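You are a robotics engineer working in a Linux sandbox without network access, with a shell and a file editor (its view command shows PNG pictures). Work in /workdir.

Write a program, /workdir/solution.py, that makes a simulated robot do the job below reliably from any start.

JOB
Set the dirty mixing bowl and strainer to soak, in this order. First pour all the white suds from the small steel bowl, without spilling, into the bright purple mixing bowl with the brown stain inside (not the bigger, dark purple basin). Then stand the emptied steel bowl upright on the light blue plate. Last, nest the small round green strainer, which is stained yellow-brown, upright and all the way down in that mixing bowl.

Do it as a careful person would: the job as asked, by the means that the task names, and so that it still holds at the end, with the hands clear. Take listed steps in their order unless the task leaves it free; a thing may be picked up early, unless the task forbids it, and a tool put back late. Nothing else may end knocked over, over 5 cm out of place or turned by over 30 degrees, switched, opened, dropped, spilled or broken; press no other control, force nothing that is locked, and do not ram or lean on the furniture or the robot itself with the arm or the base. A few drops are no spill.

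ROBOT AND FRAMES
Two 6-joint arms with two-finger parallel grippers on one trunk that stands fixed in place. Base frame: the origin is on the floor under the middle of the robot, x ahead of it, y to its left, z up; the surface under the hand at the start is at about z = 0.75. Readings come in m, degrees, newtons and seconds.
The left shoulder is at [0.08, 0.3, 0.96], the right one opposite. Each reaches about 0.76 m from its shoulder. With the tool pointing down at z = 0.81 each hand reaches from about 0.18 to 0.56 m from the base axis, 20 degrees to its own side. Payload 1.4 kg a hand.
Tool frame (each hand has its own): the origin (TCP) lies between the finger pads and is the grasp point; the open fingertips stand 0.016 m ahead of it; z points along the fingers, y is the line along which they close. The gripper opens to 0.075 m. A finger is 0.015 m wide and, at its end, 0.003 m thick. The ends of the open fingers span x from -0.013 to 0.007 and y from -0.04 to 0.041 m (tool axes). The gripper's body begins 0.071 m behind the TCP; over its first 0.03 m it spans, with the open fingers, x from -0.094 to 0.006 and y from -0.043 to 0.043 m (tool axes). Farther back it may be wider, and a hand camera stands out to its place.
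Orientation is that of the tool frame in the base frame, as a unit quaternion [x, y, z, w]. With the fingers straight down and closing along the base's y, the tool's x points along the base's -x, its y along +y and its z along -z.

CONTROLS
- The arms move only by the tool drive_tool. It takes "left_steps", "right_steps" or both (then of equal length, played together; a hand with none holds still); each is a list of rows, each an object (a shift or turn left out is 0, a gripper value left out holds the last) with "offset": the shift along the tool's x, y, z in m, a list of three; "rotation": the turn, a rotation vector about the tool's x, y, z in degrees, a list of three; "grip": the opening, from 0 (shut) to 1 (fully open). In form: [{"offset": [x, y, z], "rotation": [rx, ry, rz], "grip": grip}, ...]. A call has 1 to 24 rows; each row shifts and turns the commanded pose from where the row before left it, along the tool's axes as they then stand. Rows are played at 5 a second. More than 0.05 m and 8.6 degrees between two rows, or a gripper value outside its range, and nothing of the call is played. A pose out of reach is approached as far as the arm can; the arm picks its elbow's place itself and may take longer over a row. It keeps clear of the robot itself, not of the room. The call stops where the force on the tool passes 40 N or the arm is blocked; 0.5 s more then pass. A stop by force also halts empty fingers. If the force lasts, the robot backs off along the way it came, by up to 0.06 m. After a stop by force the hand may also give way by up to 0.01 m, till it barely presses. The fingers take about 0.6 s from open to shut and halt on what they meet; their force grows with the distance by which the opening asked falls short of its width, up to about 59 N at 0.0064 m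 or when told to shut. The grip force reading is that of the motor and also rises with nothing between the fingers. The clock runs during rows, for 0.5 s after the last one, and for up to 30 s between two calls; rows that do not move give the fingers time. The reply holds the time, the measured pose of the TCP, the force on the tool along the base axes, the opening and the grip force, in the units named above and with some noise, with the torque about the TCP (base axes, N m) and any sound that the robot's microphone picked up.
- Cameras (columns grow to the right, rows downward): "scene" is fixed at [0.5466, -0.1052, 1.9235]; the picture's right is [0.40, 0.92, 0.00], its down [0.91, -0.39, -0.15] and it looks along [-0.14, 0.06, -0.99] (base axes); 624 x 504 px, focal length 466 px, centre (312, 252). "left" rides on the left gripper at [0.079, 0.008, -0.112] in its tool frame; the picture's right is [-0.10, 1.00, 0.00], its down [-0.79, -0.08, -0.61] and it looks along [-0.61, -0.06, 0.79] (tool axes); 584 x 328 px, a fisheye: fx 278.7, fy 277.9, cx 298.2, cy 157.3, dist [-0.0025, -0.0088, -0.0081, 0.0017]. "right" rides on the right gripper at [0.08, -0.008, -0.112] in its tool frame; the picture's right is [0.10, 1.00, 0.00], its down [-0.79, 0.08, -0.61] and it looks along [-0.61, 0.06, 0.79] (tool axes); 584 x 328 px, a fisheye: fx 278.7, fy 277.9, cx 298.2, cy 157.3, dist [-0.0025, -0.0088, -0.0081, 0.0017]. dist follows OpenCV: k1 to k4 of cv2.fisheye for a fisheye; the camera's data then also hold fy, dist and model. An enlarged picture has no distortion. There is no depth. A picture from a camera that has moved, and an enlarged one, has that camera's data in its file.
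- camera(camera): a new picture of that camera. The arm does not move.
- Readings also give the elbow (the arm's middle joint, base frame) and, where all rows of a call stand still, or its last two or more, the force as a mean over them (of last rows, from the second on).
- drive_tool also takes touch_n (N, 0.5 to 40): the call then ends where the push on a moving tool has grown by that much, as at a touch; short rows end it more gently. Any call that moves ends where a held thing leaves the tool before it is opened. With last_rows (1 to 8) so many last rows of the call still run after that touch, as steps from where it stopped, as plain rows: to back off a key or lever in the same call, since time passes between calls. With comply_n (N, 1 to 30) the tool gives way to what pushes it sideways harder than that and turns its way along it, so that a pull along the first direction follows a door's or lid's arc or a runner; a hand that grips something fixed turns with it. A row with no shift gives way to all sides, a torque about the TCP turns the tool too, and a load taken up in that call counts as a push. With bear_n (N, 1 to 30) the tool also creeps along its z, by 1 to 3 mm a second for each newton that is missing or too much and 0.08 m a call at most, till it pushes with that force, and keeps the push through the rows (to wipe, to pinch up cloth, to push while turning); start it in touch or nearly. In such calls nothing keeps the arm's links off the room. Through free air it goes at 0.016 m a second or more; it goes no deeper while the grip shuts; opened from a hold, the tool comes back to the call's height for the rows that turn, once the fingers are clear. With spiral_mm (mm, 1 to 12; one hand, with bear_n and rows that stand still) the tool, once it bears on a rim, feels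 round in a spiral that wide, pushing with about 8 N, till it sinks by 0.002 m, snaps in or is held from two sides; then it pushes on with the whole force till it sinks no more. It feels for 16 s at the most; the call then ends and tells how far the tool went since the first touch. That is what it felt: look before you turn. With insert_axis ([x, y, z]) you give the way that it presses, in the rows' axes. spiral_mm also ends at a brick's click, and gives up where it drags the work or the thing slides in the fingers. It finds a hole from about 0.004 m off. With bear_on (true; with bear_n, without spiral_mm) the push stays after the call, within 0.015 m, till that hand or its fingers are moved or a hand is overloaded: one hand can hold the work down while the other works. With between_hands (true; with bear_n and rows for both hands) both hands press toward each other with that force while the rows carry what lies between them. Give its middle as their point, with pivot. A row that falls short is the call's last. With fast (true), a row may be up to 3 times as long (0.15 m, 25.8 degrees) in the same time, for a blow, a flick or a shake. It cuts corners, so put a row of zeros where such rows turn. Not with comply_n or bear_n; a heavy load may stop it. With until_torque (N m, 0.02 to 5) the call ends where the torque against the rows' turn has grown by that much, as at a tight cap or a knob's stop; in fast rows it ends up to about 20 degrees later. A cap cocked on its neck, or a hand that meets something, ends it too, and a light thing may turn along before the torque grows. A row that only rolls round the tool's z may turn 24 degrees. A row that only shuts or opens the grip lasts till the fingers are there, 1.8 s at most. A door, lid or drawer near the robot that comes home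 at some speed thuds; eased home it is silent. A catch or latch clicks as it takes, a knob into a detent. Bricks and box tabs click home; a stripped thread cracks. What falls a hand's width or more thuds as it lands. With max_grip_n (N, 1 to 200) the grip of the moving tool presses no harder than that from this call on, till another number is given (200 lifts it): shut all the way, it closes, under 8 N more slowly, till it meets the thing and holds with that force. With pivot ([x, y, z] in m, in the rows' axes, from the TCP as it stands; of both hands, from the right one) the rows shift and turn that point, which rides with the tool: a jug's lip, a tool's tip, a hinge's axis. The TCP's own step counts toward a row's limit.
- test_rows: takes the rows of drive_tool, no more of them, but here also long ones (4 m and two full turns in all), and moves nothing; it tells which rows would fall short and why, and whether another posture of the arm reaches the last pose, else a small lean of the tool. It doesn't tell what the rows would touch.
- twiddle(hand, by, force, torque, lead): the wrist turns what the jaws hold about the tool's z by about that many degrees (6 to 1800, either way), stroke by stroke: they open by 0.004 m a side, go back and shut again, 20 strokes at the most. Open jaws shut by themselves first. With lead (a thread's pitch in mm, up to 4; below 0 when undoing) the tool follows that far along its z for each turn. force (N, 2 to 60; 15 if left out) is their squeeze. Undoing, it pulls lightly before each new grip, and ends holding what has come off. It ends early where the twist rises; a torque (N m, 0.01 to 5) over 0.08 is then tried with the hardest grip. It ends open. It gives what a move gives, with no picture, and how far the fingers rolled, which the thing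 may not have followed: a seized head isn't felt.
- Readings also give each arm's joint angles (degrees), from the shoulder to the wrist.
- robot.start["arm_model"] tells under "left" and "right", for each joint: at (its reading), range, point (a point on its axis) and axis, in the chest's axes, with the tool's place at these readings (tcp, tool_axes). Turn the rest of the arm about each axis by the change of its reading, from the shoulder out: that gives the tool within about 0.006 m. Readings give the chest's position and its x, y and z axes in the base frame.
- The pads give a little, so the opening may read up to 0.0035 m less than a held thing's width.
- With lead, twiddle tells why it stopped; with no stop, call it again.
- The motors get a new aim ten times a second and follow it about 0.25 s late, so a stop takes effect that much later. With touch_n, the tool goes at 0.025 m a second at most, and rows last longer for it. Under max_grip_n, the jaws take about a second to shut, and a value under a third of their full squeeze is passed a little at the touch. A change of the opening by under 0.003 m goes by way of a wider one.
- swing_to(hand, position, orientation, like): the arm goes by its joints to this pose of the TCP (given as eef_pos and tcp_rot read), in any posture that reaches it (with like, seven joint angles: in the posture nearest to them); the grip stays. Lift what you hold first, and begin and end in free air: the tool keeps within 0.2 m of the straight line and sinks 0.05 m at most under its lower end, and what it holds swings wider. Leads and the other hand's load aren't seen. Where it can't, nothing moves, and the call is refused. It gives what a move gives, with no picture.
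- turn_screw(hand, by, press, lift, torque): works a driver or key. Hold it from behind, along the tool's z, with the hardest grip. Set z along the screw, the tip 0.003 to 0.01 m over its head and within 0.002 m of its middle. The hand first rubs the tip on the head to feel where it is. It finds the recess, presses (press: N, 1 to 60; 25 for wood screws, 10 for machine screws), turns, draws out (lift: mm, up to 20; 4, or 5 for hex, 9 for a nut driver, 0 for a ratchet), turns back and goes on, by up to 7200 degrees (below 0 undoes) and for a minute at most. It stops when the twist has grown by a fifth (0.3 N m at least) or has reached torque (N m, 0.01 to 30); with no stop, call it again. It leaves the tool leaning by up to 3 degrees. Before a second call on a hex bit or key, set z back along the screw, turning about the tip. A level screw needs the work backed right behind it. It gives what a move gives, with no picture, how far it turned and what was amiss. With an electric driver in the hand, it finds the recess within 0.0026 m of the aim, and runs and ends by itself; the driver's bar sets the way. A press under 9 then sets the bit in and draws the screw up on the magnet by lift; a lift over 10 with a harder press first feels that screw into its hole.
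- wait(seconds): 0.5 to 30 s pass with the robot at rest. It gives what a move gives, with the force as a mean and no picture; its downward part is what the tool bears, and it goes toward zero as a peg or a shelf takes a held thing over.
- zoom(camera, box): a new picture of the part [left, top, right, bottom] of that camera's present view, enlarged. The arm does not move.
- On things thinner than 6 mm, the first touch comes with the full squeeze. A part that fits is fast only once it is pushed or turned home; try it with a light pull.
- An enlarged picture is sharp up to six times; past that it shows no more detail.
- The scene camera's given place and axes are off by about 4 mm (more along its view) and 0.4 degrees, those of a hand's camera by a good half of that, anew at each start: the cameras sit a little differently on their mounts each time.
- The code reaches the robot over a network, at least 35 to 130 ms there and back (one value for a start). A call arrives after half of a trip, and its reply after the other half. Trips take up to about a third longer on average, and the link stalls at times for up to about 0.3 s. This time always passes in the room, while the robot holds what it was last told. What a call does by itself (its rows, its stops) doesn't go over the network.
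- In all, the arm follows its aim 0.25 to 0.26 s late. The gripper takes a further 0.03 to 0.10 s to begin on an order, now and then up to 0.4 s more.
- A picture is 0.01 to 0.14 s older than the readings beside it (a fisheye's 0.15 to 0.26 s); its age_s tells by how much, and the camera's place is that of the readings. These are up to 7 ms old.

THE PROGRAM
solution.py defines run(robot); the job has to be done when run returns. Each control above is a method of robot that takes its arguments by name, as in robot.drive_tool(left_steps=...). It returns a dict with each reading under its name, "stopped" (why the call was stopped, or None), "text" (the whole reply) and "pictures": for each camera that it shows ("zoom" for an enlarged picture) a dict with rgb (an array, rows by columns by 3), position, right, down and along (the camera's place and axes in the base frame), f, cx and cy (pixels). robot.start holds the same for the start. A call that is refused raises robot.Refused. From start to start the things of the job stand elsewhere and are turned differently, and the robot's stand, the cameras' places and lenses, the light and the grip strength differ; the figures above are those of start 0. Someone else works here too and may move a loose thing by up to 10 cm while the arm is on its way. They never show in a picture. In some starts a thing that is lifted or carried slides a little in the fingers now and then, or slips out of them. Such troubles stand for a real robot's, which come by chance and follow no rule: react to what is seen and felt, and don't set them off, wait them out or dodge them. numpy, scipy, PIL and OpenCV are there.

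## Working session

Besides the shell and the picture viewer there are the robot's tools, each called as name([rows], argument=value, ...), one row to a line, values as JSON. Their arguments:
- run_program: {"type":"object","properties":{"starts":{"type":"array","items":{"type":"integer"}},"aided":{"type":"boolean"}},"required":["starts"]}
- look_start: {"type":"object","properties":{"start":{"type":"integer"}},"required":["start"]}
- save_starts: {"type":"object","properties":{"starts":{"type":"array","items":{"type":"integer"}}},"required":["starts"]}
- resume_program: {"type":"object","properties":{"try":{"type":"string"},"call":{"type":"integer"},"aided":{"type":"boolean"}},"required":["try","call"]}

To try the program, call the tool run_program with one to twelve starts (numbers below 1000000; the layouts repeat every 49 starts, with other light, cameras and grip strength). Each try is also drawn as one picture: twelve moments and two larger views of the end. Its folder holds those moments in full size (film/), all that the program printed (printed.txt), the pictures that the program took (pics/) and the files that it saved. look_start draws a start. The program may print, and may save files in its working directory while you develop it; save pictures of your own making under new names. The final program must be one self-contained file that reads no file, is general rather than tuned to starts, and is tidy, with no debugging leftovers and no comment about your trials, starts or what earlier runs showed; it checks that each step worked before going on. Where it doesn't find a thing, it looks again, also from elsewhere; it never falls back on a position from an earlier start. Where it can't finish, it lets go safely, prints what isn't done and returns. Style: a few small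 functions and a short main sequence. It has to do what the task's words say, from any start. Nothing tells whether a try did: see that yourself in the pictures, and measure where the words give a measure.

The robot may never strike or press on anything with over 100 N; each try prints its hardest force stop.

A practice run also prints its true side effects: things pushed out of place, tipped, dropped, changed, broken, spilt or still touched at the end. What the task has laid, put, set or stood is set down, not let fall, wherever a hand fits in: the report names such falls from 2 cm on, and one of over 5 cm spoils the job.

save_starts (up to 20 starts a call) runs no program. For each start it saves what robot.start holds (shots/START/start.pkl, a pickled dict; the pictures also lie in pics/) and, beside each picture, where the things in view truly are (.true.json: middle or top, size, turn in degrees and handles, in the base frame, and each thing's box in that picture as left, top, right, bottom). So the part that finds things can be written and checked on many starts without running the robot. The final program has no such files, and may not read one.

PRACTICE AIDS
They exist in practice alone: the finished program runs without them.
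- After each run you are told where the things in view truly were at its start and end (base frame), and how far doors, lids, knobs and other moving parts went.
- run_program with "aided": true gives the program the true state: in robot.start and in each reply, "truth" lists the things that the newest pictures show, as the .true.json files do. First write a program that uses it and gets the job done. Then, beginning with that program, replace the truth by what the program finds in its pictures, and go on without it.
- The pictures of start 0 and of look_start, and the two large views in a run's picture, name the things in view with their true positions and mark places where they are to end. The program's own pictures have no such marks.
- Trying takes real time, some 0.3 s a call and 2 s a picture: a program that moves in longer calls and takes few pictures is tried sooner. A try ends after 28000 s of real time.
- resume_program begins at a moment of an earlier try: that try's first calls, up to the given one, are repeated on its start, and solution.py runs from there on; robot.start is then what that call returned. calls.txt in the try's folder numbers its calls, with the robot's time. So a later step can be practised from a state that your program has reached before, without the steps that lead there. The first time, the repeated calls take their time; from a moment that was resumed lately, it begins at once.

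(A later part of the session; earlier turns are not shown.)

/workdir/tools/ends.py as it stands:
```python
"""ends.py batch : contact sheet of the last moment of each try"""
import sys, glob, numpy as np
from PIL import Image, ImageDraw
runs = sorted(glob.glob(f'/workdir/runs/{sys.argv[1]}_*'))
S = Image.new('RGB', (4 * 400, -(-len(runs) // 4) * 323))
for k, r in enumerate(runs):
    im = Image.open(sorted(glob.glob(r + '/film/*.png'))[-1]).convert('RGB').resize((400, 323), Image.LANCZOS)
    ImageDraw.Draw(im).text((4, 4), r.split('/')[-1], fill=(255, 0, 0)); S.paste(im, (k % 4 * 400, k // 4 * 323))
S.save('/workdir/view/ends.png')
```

run_program(starts=[3084,3085,3086,3087,3088,3089,3090,3091,3092,3103,3124,3132])

```text
start 3084: the program ran to its end; ended at 191 s after 144 calls; force stops 0; side effects: none; picture: runs/048_start3084/film.png
truly, at the start (base frame, m): sauce bowl middle [0.459, -0.233, 0.773], turned 13.0 degrees; mixing bowl middle [0.449, -0.04, 0.799], turned 6.0 degrees; deep plate middle [0.46, 0.267, 0.765], turned 96.0 degrees; deep strainer middle [0.725, 0.024, 0.792], turned 92.0 degrees; purple bowl top [0.449, -0.04, 0.754], turned 6.0 degrees; rinsing basin middle [0.425, 0.655, 0.803], turned -90.0 degrees
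truly, at the end (base frame, m): sauce bowl middle [0.461, 0.274, 0.777], turned 25.0 degrees; mixing bowl middle [0.446, -0.037, 0.799], turned 6.0 degrees; deep plate middle [0.46, 0.267, 0.765], turned 96.0 degrees; deep strainer middle [0.447, -0.037, 0.796], turned 73.0 degrees; purple bowl top [0.446, -0.037, 0.754], turned 6.0 degrees; rinsing basin middle [0.425, 0.655, 0.803], turned -90.0 degrees
Mishap: the strainer has been moved
All three steps are finished.

start 3085: the program ran to its end; ended at 169 s after 133 calls; force stops 0; side effects: none; picture: runs/048_start3085/film.png
truly, at the start (base frame, m): sauce bowl middle [0.466, -0.276, 0.773], turned 163.0 degrees; mixing bowl middle [0.433, -0.029, 0.799], turned 3.0 degrees; deep plate middle [0.437, 0.247, 0.765], turned 18.0 degrees; deep strainer middle [0.744, -0.005, 0.792], turned 73.0 degrees; purple bowl top [0.433, -0.029, 0.754], turned 3.0 degrees; rinsing basin middle [0.425, 0.605, 0.803], turned -90.0 degrees
truly, at the end (base frame, m): sauce bowl middle [0.437, 0.25, 0.777], turned 169.0 degrees; mixing bowl middle [0.432, -0.028, 0.799], turned 4.0 degrees; deep plate middle [0.437, 0.247, 0.765], turned 18.0 degrees; deep strainer middle [0.432, -0.029, 0.797], turned 110.0 degrees; purple bowl top [0.432, -0.028, 0.754], turned 4.0 degrees
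All three steps are finished.

start 3086: the program ran to its end; ended at 171 s after 132 calls; force stops 0; side effects: none; picture: runs/048_start3086/film.png
truly, at the start (base frame, m): sauce bowl middle [0.513, -0.236, 0.773], turned 61.0 degrees; mixing bowl middle [0.433, 0.034, 0.799], turned 163.0 degrees; deep plate middle [0.492, 0.363, 0.765], turned 81.0 degrees; deep strainer middle [0.699, 0.12, 0.792], turned 0.0 degrees; purple bowl top [0.433, 0.034, 0.754], turned 163.0 degrees; rinsing basin middle [0.425, 0.705, 0.803], turned -90.0 degrees
truly, at the end (base frame, m): sauce bowl middle [0.491, 0.37, 0.777], turned 104.0 degrees; mixing bowl middle [0.432, 0.034, 0.799], turned 165.0 degrees; deep plate middle [0.492, 0.363, 0.765], turned 81.0 degrees; deep strainer middle [0.432, 0.035, 0.797], turned -69.0 degrees; purple bowl top [0.432, 0.034, 0.754], turned 165.0 degrees
All three steps are finished.

start 3087: the program ran to its end; ended at 169 s after 134 calls; force stops 0; side effects: none; picture: runs/048_start3087/film.png
truly, at the start (base frame, m): sauce bowl middle [0.506, -0.24, 0.773], turned -48.0 degrees; mixing bowl middle [0.459, -0.01, 0.799], turned 101.0 degrees; deep plate middle [0.387, 0.318, 0.765], turned 80.0 degrees; deep strainer middle [0.726, -0.035, 0.792], turned 109.0 degrees; purple bowl top [0.459, -0.01, 0.754], turned 101.0 degrees; rinsing basin middle [0.425, 0.655, 0.803], turned -90.0 degrees
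truly, at the end (base frame, m): sauce bowl middle [0.385, 0.326, 0.777], turned -47.0 degrees; mixing bowl middle [0.457, -0.009, 0.799], turned 102.0 degrees; deep plate middle [0.387, 0.318, 0.765], turned 80.0 degrees; deep strainer middle [0.457, -0.009, 0.796], turned 120.0 degrees; purple bowl top [0.457, -0.009, 0.754], turned 102.0 degrees
All three steps are finished.

start 3088: the program ran to its end; ended at 163 s after 129 calls; force stops 0; side effects: none; picture: runs/048_start3088/film.png
truly, at the start (base frame, m): sauce bowl middle [0.472, -0.248, 0.773], turned 25.0 degrees; mixing bowl middle [0.449, -0.028, 0.799], turned -10.0 degrees; deep plate middle [0.438, 0.346, 0.765], turned -25.0 degrees; deep strainer middle [0.68, 0.08, 0.792], turned -90.0 degrees; purple bowl top [0.449, -0.028, 0.754], turned -10.0 degrees; rinsing basin middle [0.425, 0.655, 0.803], turned -90.0 degrees
truly, at the end (base frame, m): sauce bowl middle [0.438, 0.355, 0.777], turned 47.0 degrees; mixing bowl middle [0.449, -0.028, 0.799], turned -9.0 degrees; deep plate middle [0.438, 0.346, 0.765], turned -25.0 degrees; deep strainer middle [0.448, -0.028, 0.796], turned -143.0 degrees; purple bowl top [0.449, -0.028, 0.754], turned -9.0 degrees
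All three steps are finished.

start 3089: the program ran to its end; ended at 184 s after 144 calls; force stops 0; side effects: none; picture: runs/048_start3089/film.png
truly, at the start (base frame, m): sauce bowl middle [0.461, -0.277, 0.773], turned 66.0 degrees; mixing bowl middle [0.484, -0.034, 0.799], turned 91.0 degrees; deep plate middle [0.496, 0.279, 0.765], turned -109.0 degrees; deep strainer middle [0.722, -0.001, 0.792], turned 71.0 degrees; purple bowl top [0.484, -0.034, 0.754], turned 91.0 degrees; rinsing basin middle [0.425, 0.655, 0.803], turned -90.0 degrees
truly, at the end (base frame, m): sauce bowl middle [0.497, 0.277, 0.777], turned 95.0 degrees; mixing bowl middle [0.483, -0.033, 0.799], turned 90.0 degrees; deep plate middle [0.496, 0.279, 0.765], turned -109.0 degrees; deep strainer middle [0.483, -0.033, 0.796], turned 22.0 degrees; purple bowl top [0.483, -0.033, 0.754], turned 90.0 degrees
Mishap: the strainer has been moved
All three steps are finished.

start 3090: the program ran to its end; ended at 149 s after 107 calls; force stops 0; side effects: none; picture: runs/048_start3090/film.png
truly, at the start (base frame, m): sauce bowl middle [0.433, -0.281, 0.773], turned -154.0 degrees; mixing bowl middle [0.446, -0.07, 0.799], turned -92.0 degrees; deep plate middle [0.409, 0.237, 0.765], turned 22.0 degrees; deep strainer middle [0.716, -0.029, 0.792], turned -53.0 degrees; purple bowl top [0.446, -0.07, 0.754], turned -92.0 degrees; rinsing basin middle [0.425, 0.605, 0.803], turned -90.0 degrees
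truly, at the end (base frame, m): sauce bowl middle [0.41, 0.231, 0.777], turned -87.0 degrees; mixing bowl middle [0.445, -0.071, 0.799], turned -91.0 degrees; deep plate middle [0.409, 0.237, 0.765], turned 23.0 degrees; deep strainer middle [0.445, -0.071, 0.796], turned -94.0 degrees; purple bowl top [0.445, -0.071, 0.754], turned -91.0 degrees; rinsing basin middle [0.425, 0.605, 0.803], turned -90.0 degrees
All three steps are finished.

start 3091: the program ran to its end; ended at 171 s after 124 calls; force stops 0; side effects: none; picture: runs/048_start3091/film.png
truly, at the start (base frame, m): sauce bowl middle [0.406, -0.268, 0.773], turned -111.0 degrees; mixing bowl middle [0.452, -0.036, 0.799], turned 168.0 degrees; deep plate middle [0.393, 0.319, 0.765], turned -171.0 degrees; deep strainer middle [0.7, 0.0, 0.792], turned -95.0 degrees; purple bowl top [0.452, -0.036, 0.754], turned 168.0 degrees; rinsing basin middle [0.425, 0.655, 0.803], turned -90.0 degrees
truly, at the end (base frame, m): sauce bowl middle [0.392, 0.318, 0.777], turned -98.0 degrees; mixing bowl middle [0.451, -0.035, 0.799], turned 168.0 degrees; deep plate middle [0.393, 0.319, 0.765], turned -171.0 degrees; deep strainer middle [0.451, -0.035, 0.796], turned -127.0 degrees; purple bowl top [0.451, -0.035, 0.754], turned 168.0 degrees
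All three steps are finished.

start 3092: the program ran to its end; ended at 165 s after 128 calls; force stops 0; side effects: none; picture: runs/048_start3092/film.png
truly, at the start (base frame, m): sauce bowl middle [0.425, -0.187, 0.773], turned -59.0 degrees; mixing bowl middle [0.457, 0.008, 0.799], turned -91.0 degrees; deep plate middle [0.447, 0.275, 0.765], turned 4.0 degrees; deep strainer middle [0.754, 0.014, 0.792], turned -145.0 degrees; purple bowl top [0.457, 0.008, 0.754], turned -91.0 degrees; rinsing basin middle [0.475, 0.705, 0.803], turned -90.0 degrees
truly, at the end (base frame, m): sauce bowl middle [0.443, 0.283, 0.777], turned -35.0 degrees; mixing bowl middle [0.455, 0.011, 0.799], turned -91.0 degrees; deep plate middle [0.447, 0.275, 0.765], turned 4.0 degrees; deep strainer middle [0.455, 0.011, 0.796], turned -158.0 degrees; purple bowl top [0.455, 0.011, 0.754], turned -91.0 degrees
All three steps are finished.

start 3103: the program ran to its end; ended at 142 s after 107 calls; force stops 0; side effects: none; picture: runs/048_start3103/film.png
truly, at the start (base frame, m): sauce bowl middle [0.438, 0.021, 0.773], turned -45.0 degrees; mixing bowl middle [0.293, 0.254, 0.799], turned -47.0 degrees; deep plate middle [0.058, 0.512, 0.765], turned 179.0 degrees; deep strainer middle [0.503, 0.465, 0.792], turned 146.0 degrees; purple bowl top [0.293, 0.254, 0.754], turned -47.0 degrees; scouring pad middle [0.636, 0.643, 0.761]
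truly, at the end (base frame, m): sauce bowl middle [0.064, 0.514, 0.777], turned 60.0 degrees; mixing bowl middle [0.292, 0.252, 0.799], turned -46.0 degrees; deep plate middle [0.058, 0.512, 0.765], turned 179.0 degrees; deep strainer middle [0.293, 0.253, 0.797], turned 75.0 degrees; purple bowl top [0.292, 0.252, 0.754], turned -46.0 degrees
All three steps are finished.

start 3124: the program ran to its end; ended at 151 s after 120 calls; force stops 0; side effects: none; picture: runs/048_start3124/film.png
truly, at the start (base frame, m): sauce bowl middle [0.451, 0.03, 0.773], turned -62.0 degrees; mixing bowl middle [0.309, 0.245, 0.799], turned 142.0 degrees; deep plate middle [0.103, 0.504, 0.765], turned 154.0 degrees; deep strainer middle [0.496, 0.51, 0.792], turned 50.0 degrees; purple bowl top [0.309, 0.245, 0.754], turned 142.0 degrees; scouring pad middle [0.671, 0.608, 0.761]
truly, at the end (base frame, m): sauce bowl middle [0.099, 0.507, 0.777], turned 18.0 degrees; mixing bowl middle [0.308, 0.243, 0.799], turned 143.0 degrees; deep plate middle [0.103, 0.504, 0.765], turned 154.0 degrees; deep strainer middle [0.309, 0.243, 0.796], turned -14.0 degrees; purple bowl top [0.308, 0.243, 0.754], turned 143.0 degrees
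All three steps are finished.

start 3132: the program ran to its end; ended at 175 s after 126 calls; force stops 0; side effects: none; picture: runs/048_start3132/film.png
truly, at the start (base frame, m): sauce bowl middle [0.485, 0.086, 0.773], turned 85.0 degrees; mixing bowl middle [0.296, 0.262, 0.799], turned -16.0 degrees; deep plate middle [0.091, 0.493, 0.765], turned -58.0 degrees; deep strainer middle [0.535, 0.501, 0.792], turned -128.0 degrees; purple bowl top [0.296, 0.262, 0.754], turned -16.0 degrees; scouring pad middle [0.636, 0.643, 0.761]
truly, at the end (base frame, m): sauce bowl middle [0.089, 0.496, 0.777], turned 164.0 degrees; mixing bowl middle [0.296, 0.262, 0.799], turned -16.0 degrees; deep plate middle [0.091, 0.493, 0.765], turned -58.0 degrees; deep strainer middle [0.296, 0.263, 0.797], turned 150.0 degrees; purple bowl top [0.296, 0.262, 0.754], turned -16.0 degrees
All three steps are finished.
```

```bash
cd /workdir && cmp solution.py solution_v7_clean.py && cmp solution.py runs/048_start3132/solution.py && echo same; for b in 044 045 048; do python3 tools/ends.py $b; cp view/ends.png view/ends_$b.png; done; grep -h . runs/04[3458]_*/printed.txt | sort | uniq -c; grep -nE "open\(|pickle|import |truth|print\(" solution.py; awk 'length>120' solution.py | wc -l
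```

```text
same
     48 All three steps are finished.
      1 Mishap: the steel bowl is not in the right hand
      5 Mishap: the strainer has been moved
      1 The full steel bowl fell from the hand, so some suds may have been spilt instead of poured.
6:from collections import namedtuple
7:from functools import lru_cache
9:import cv2
10:import numpy as np
11:from scipy.optimize import least_squares
12:from scipy.spatial.transform import Rotation, Slerp
230:    def open(self, gap):
665:    arm.open(OPENING)
685:    taker.open(0.04)
688:    giver.open(0.03)
697:    arm.open(gap)
750:            arm.open(max(arm.gap, 0.02))
835:        print(f"Mishap: {mishap}")
858:            print("Not done:", "; ".join(name for name, _, _ in STEPS[index:]))
861:        print("All three steps are finished.")
863:        print("The full steel bowl fell from the hand, so some suds may have been spilt instead of poured.")
0
```

View /workdir/view/ends_048.png

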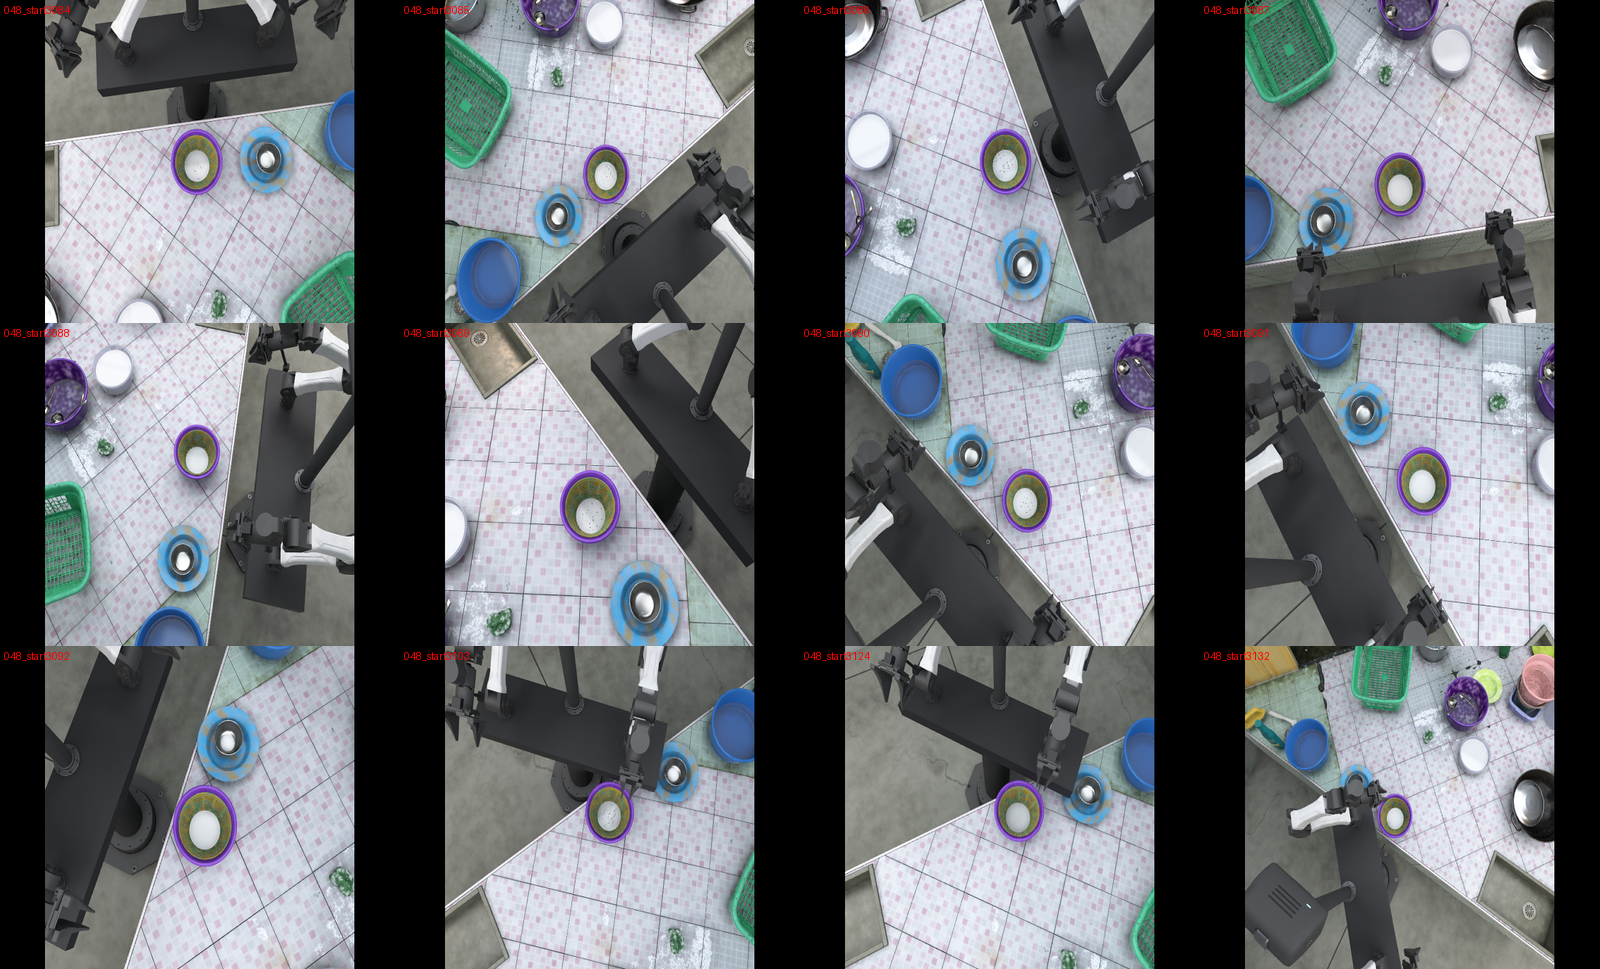

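View /workdir/view/ends_045.png

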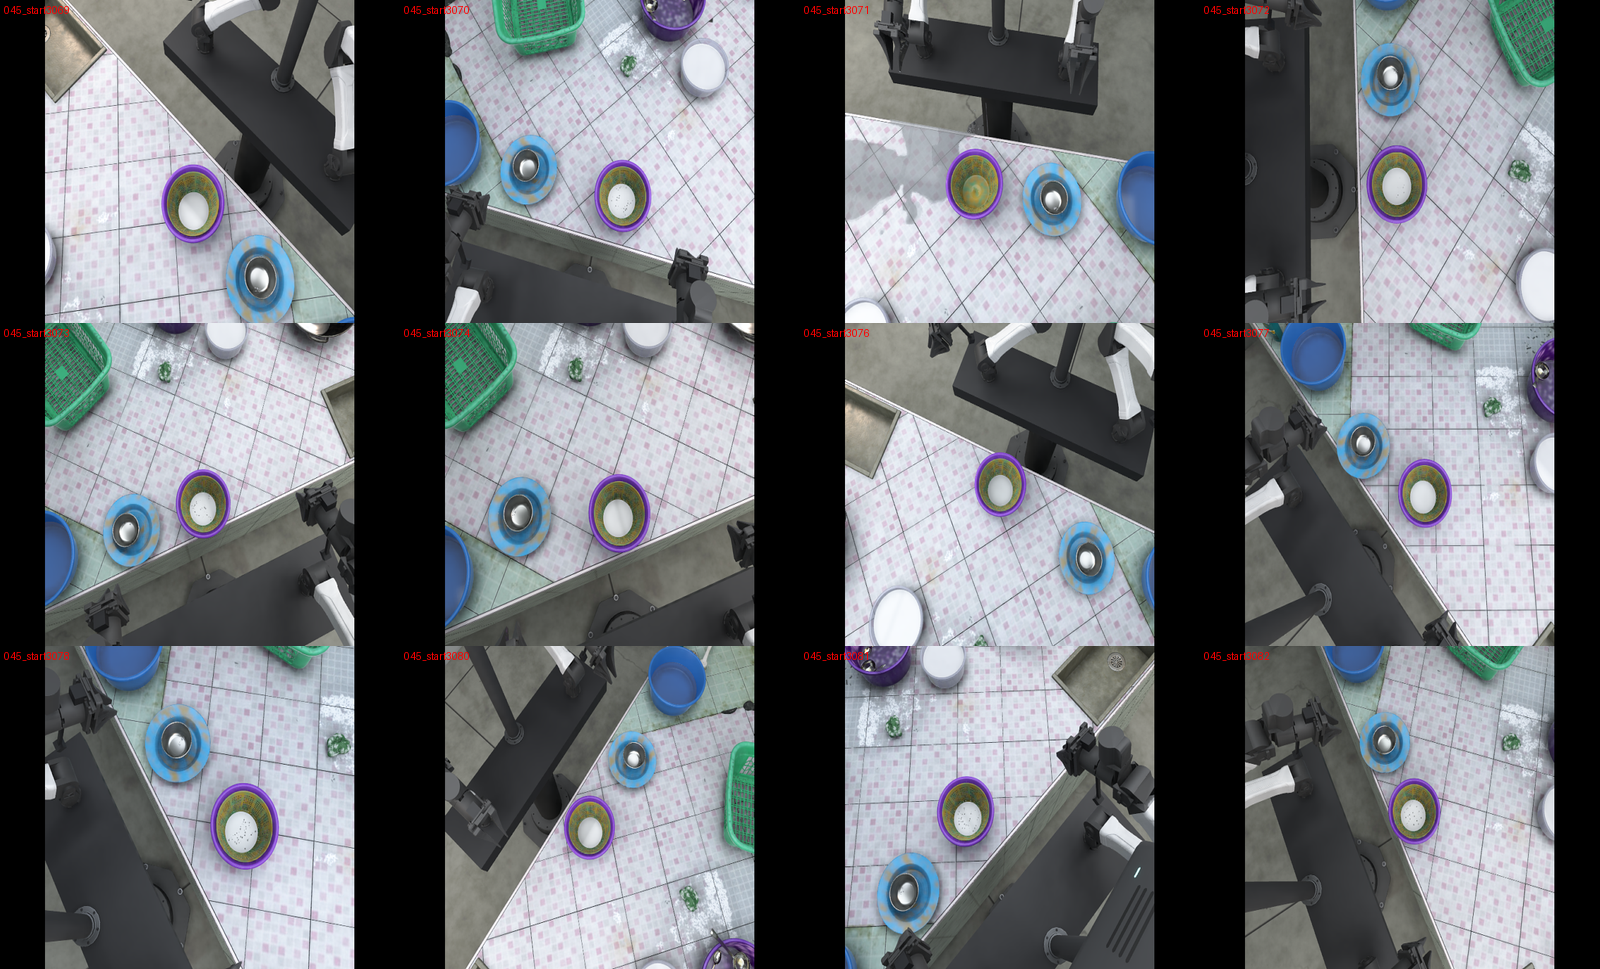

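View /workdir/view/ends_044.png

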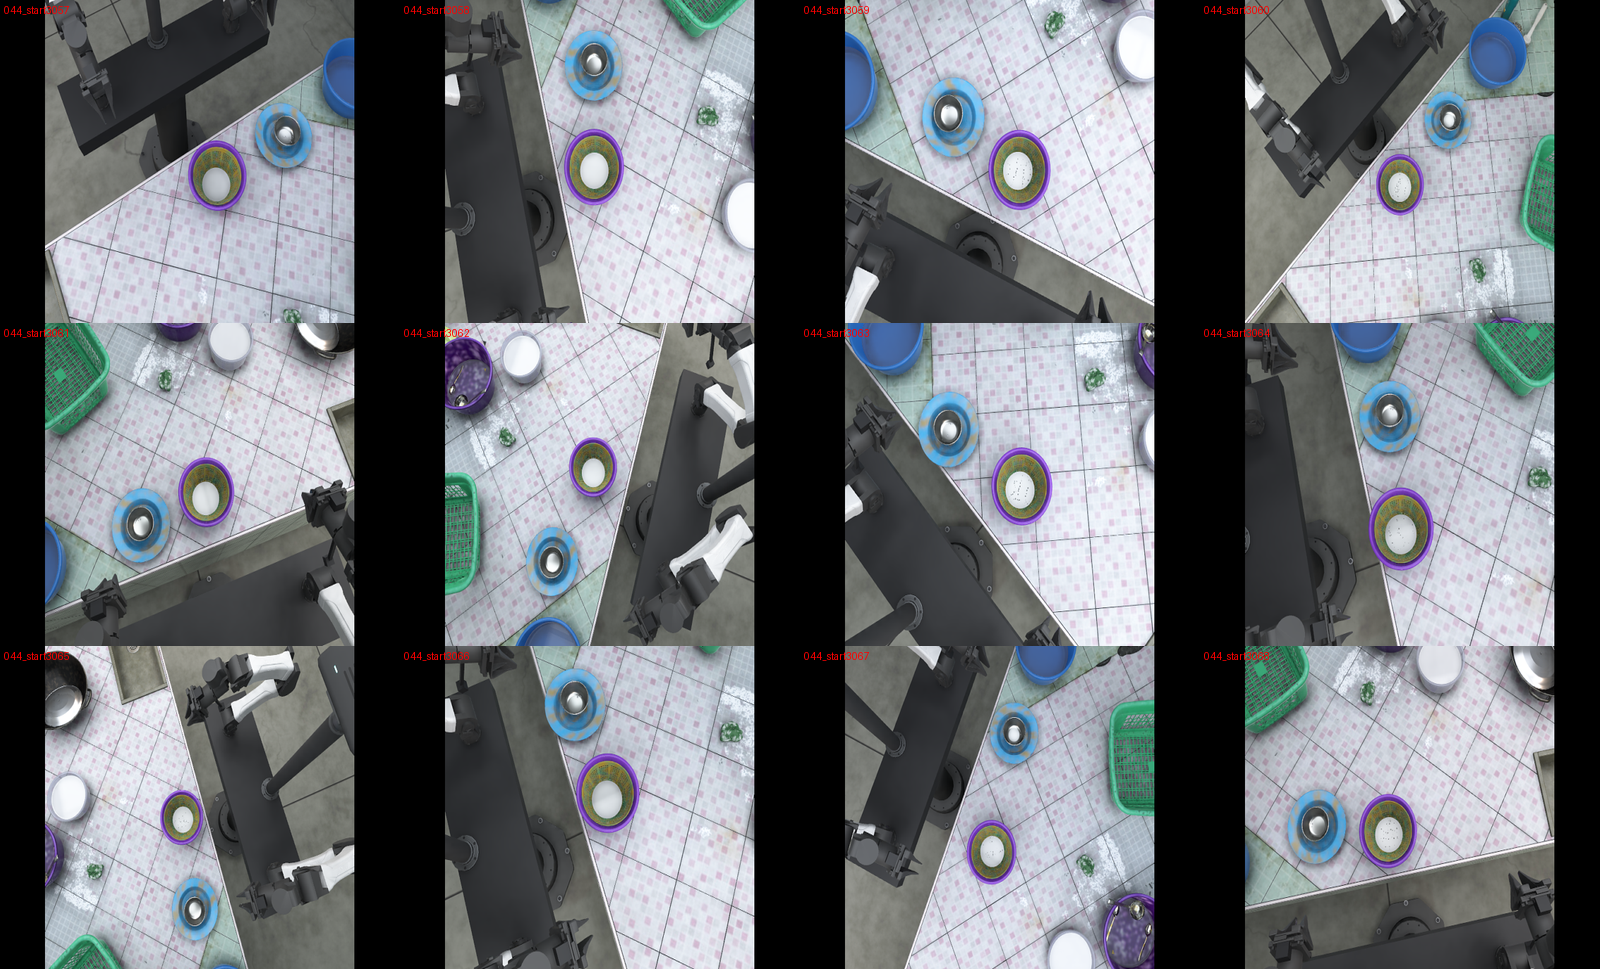

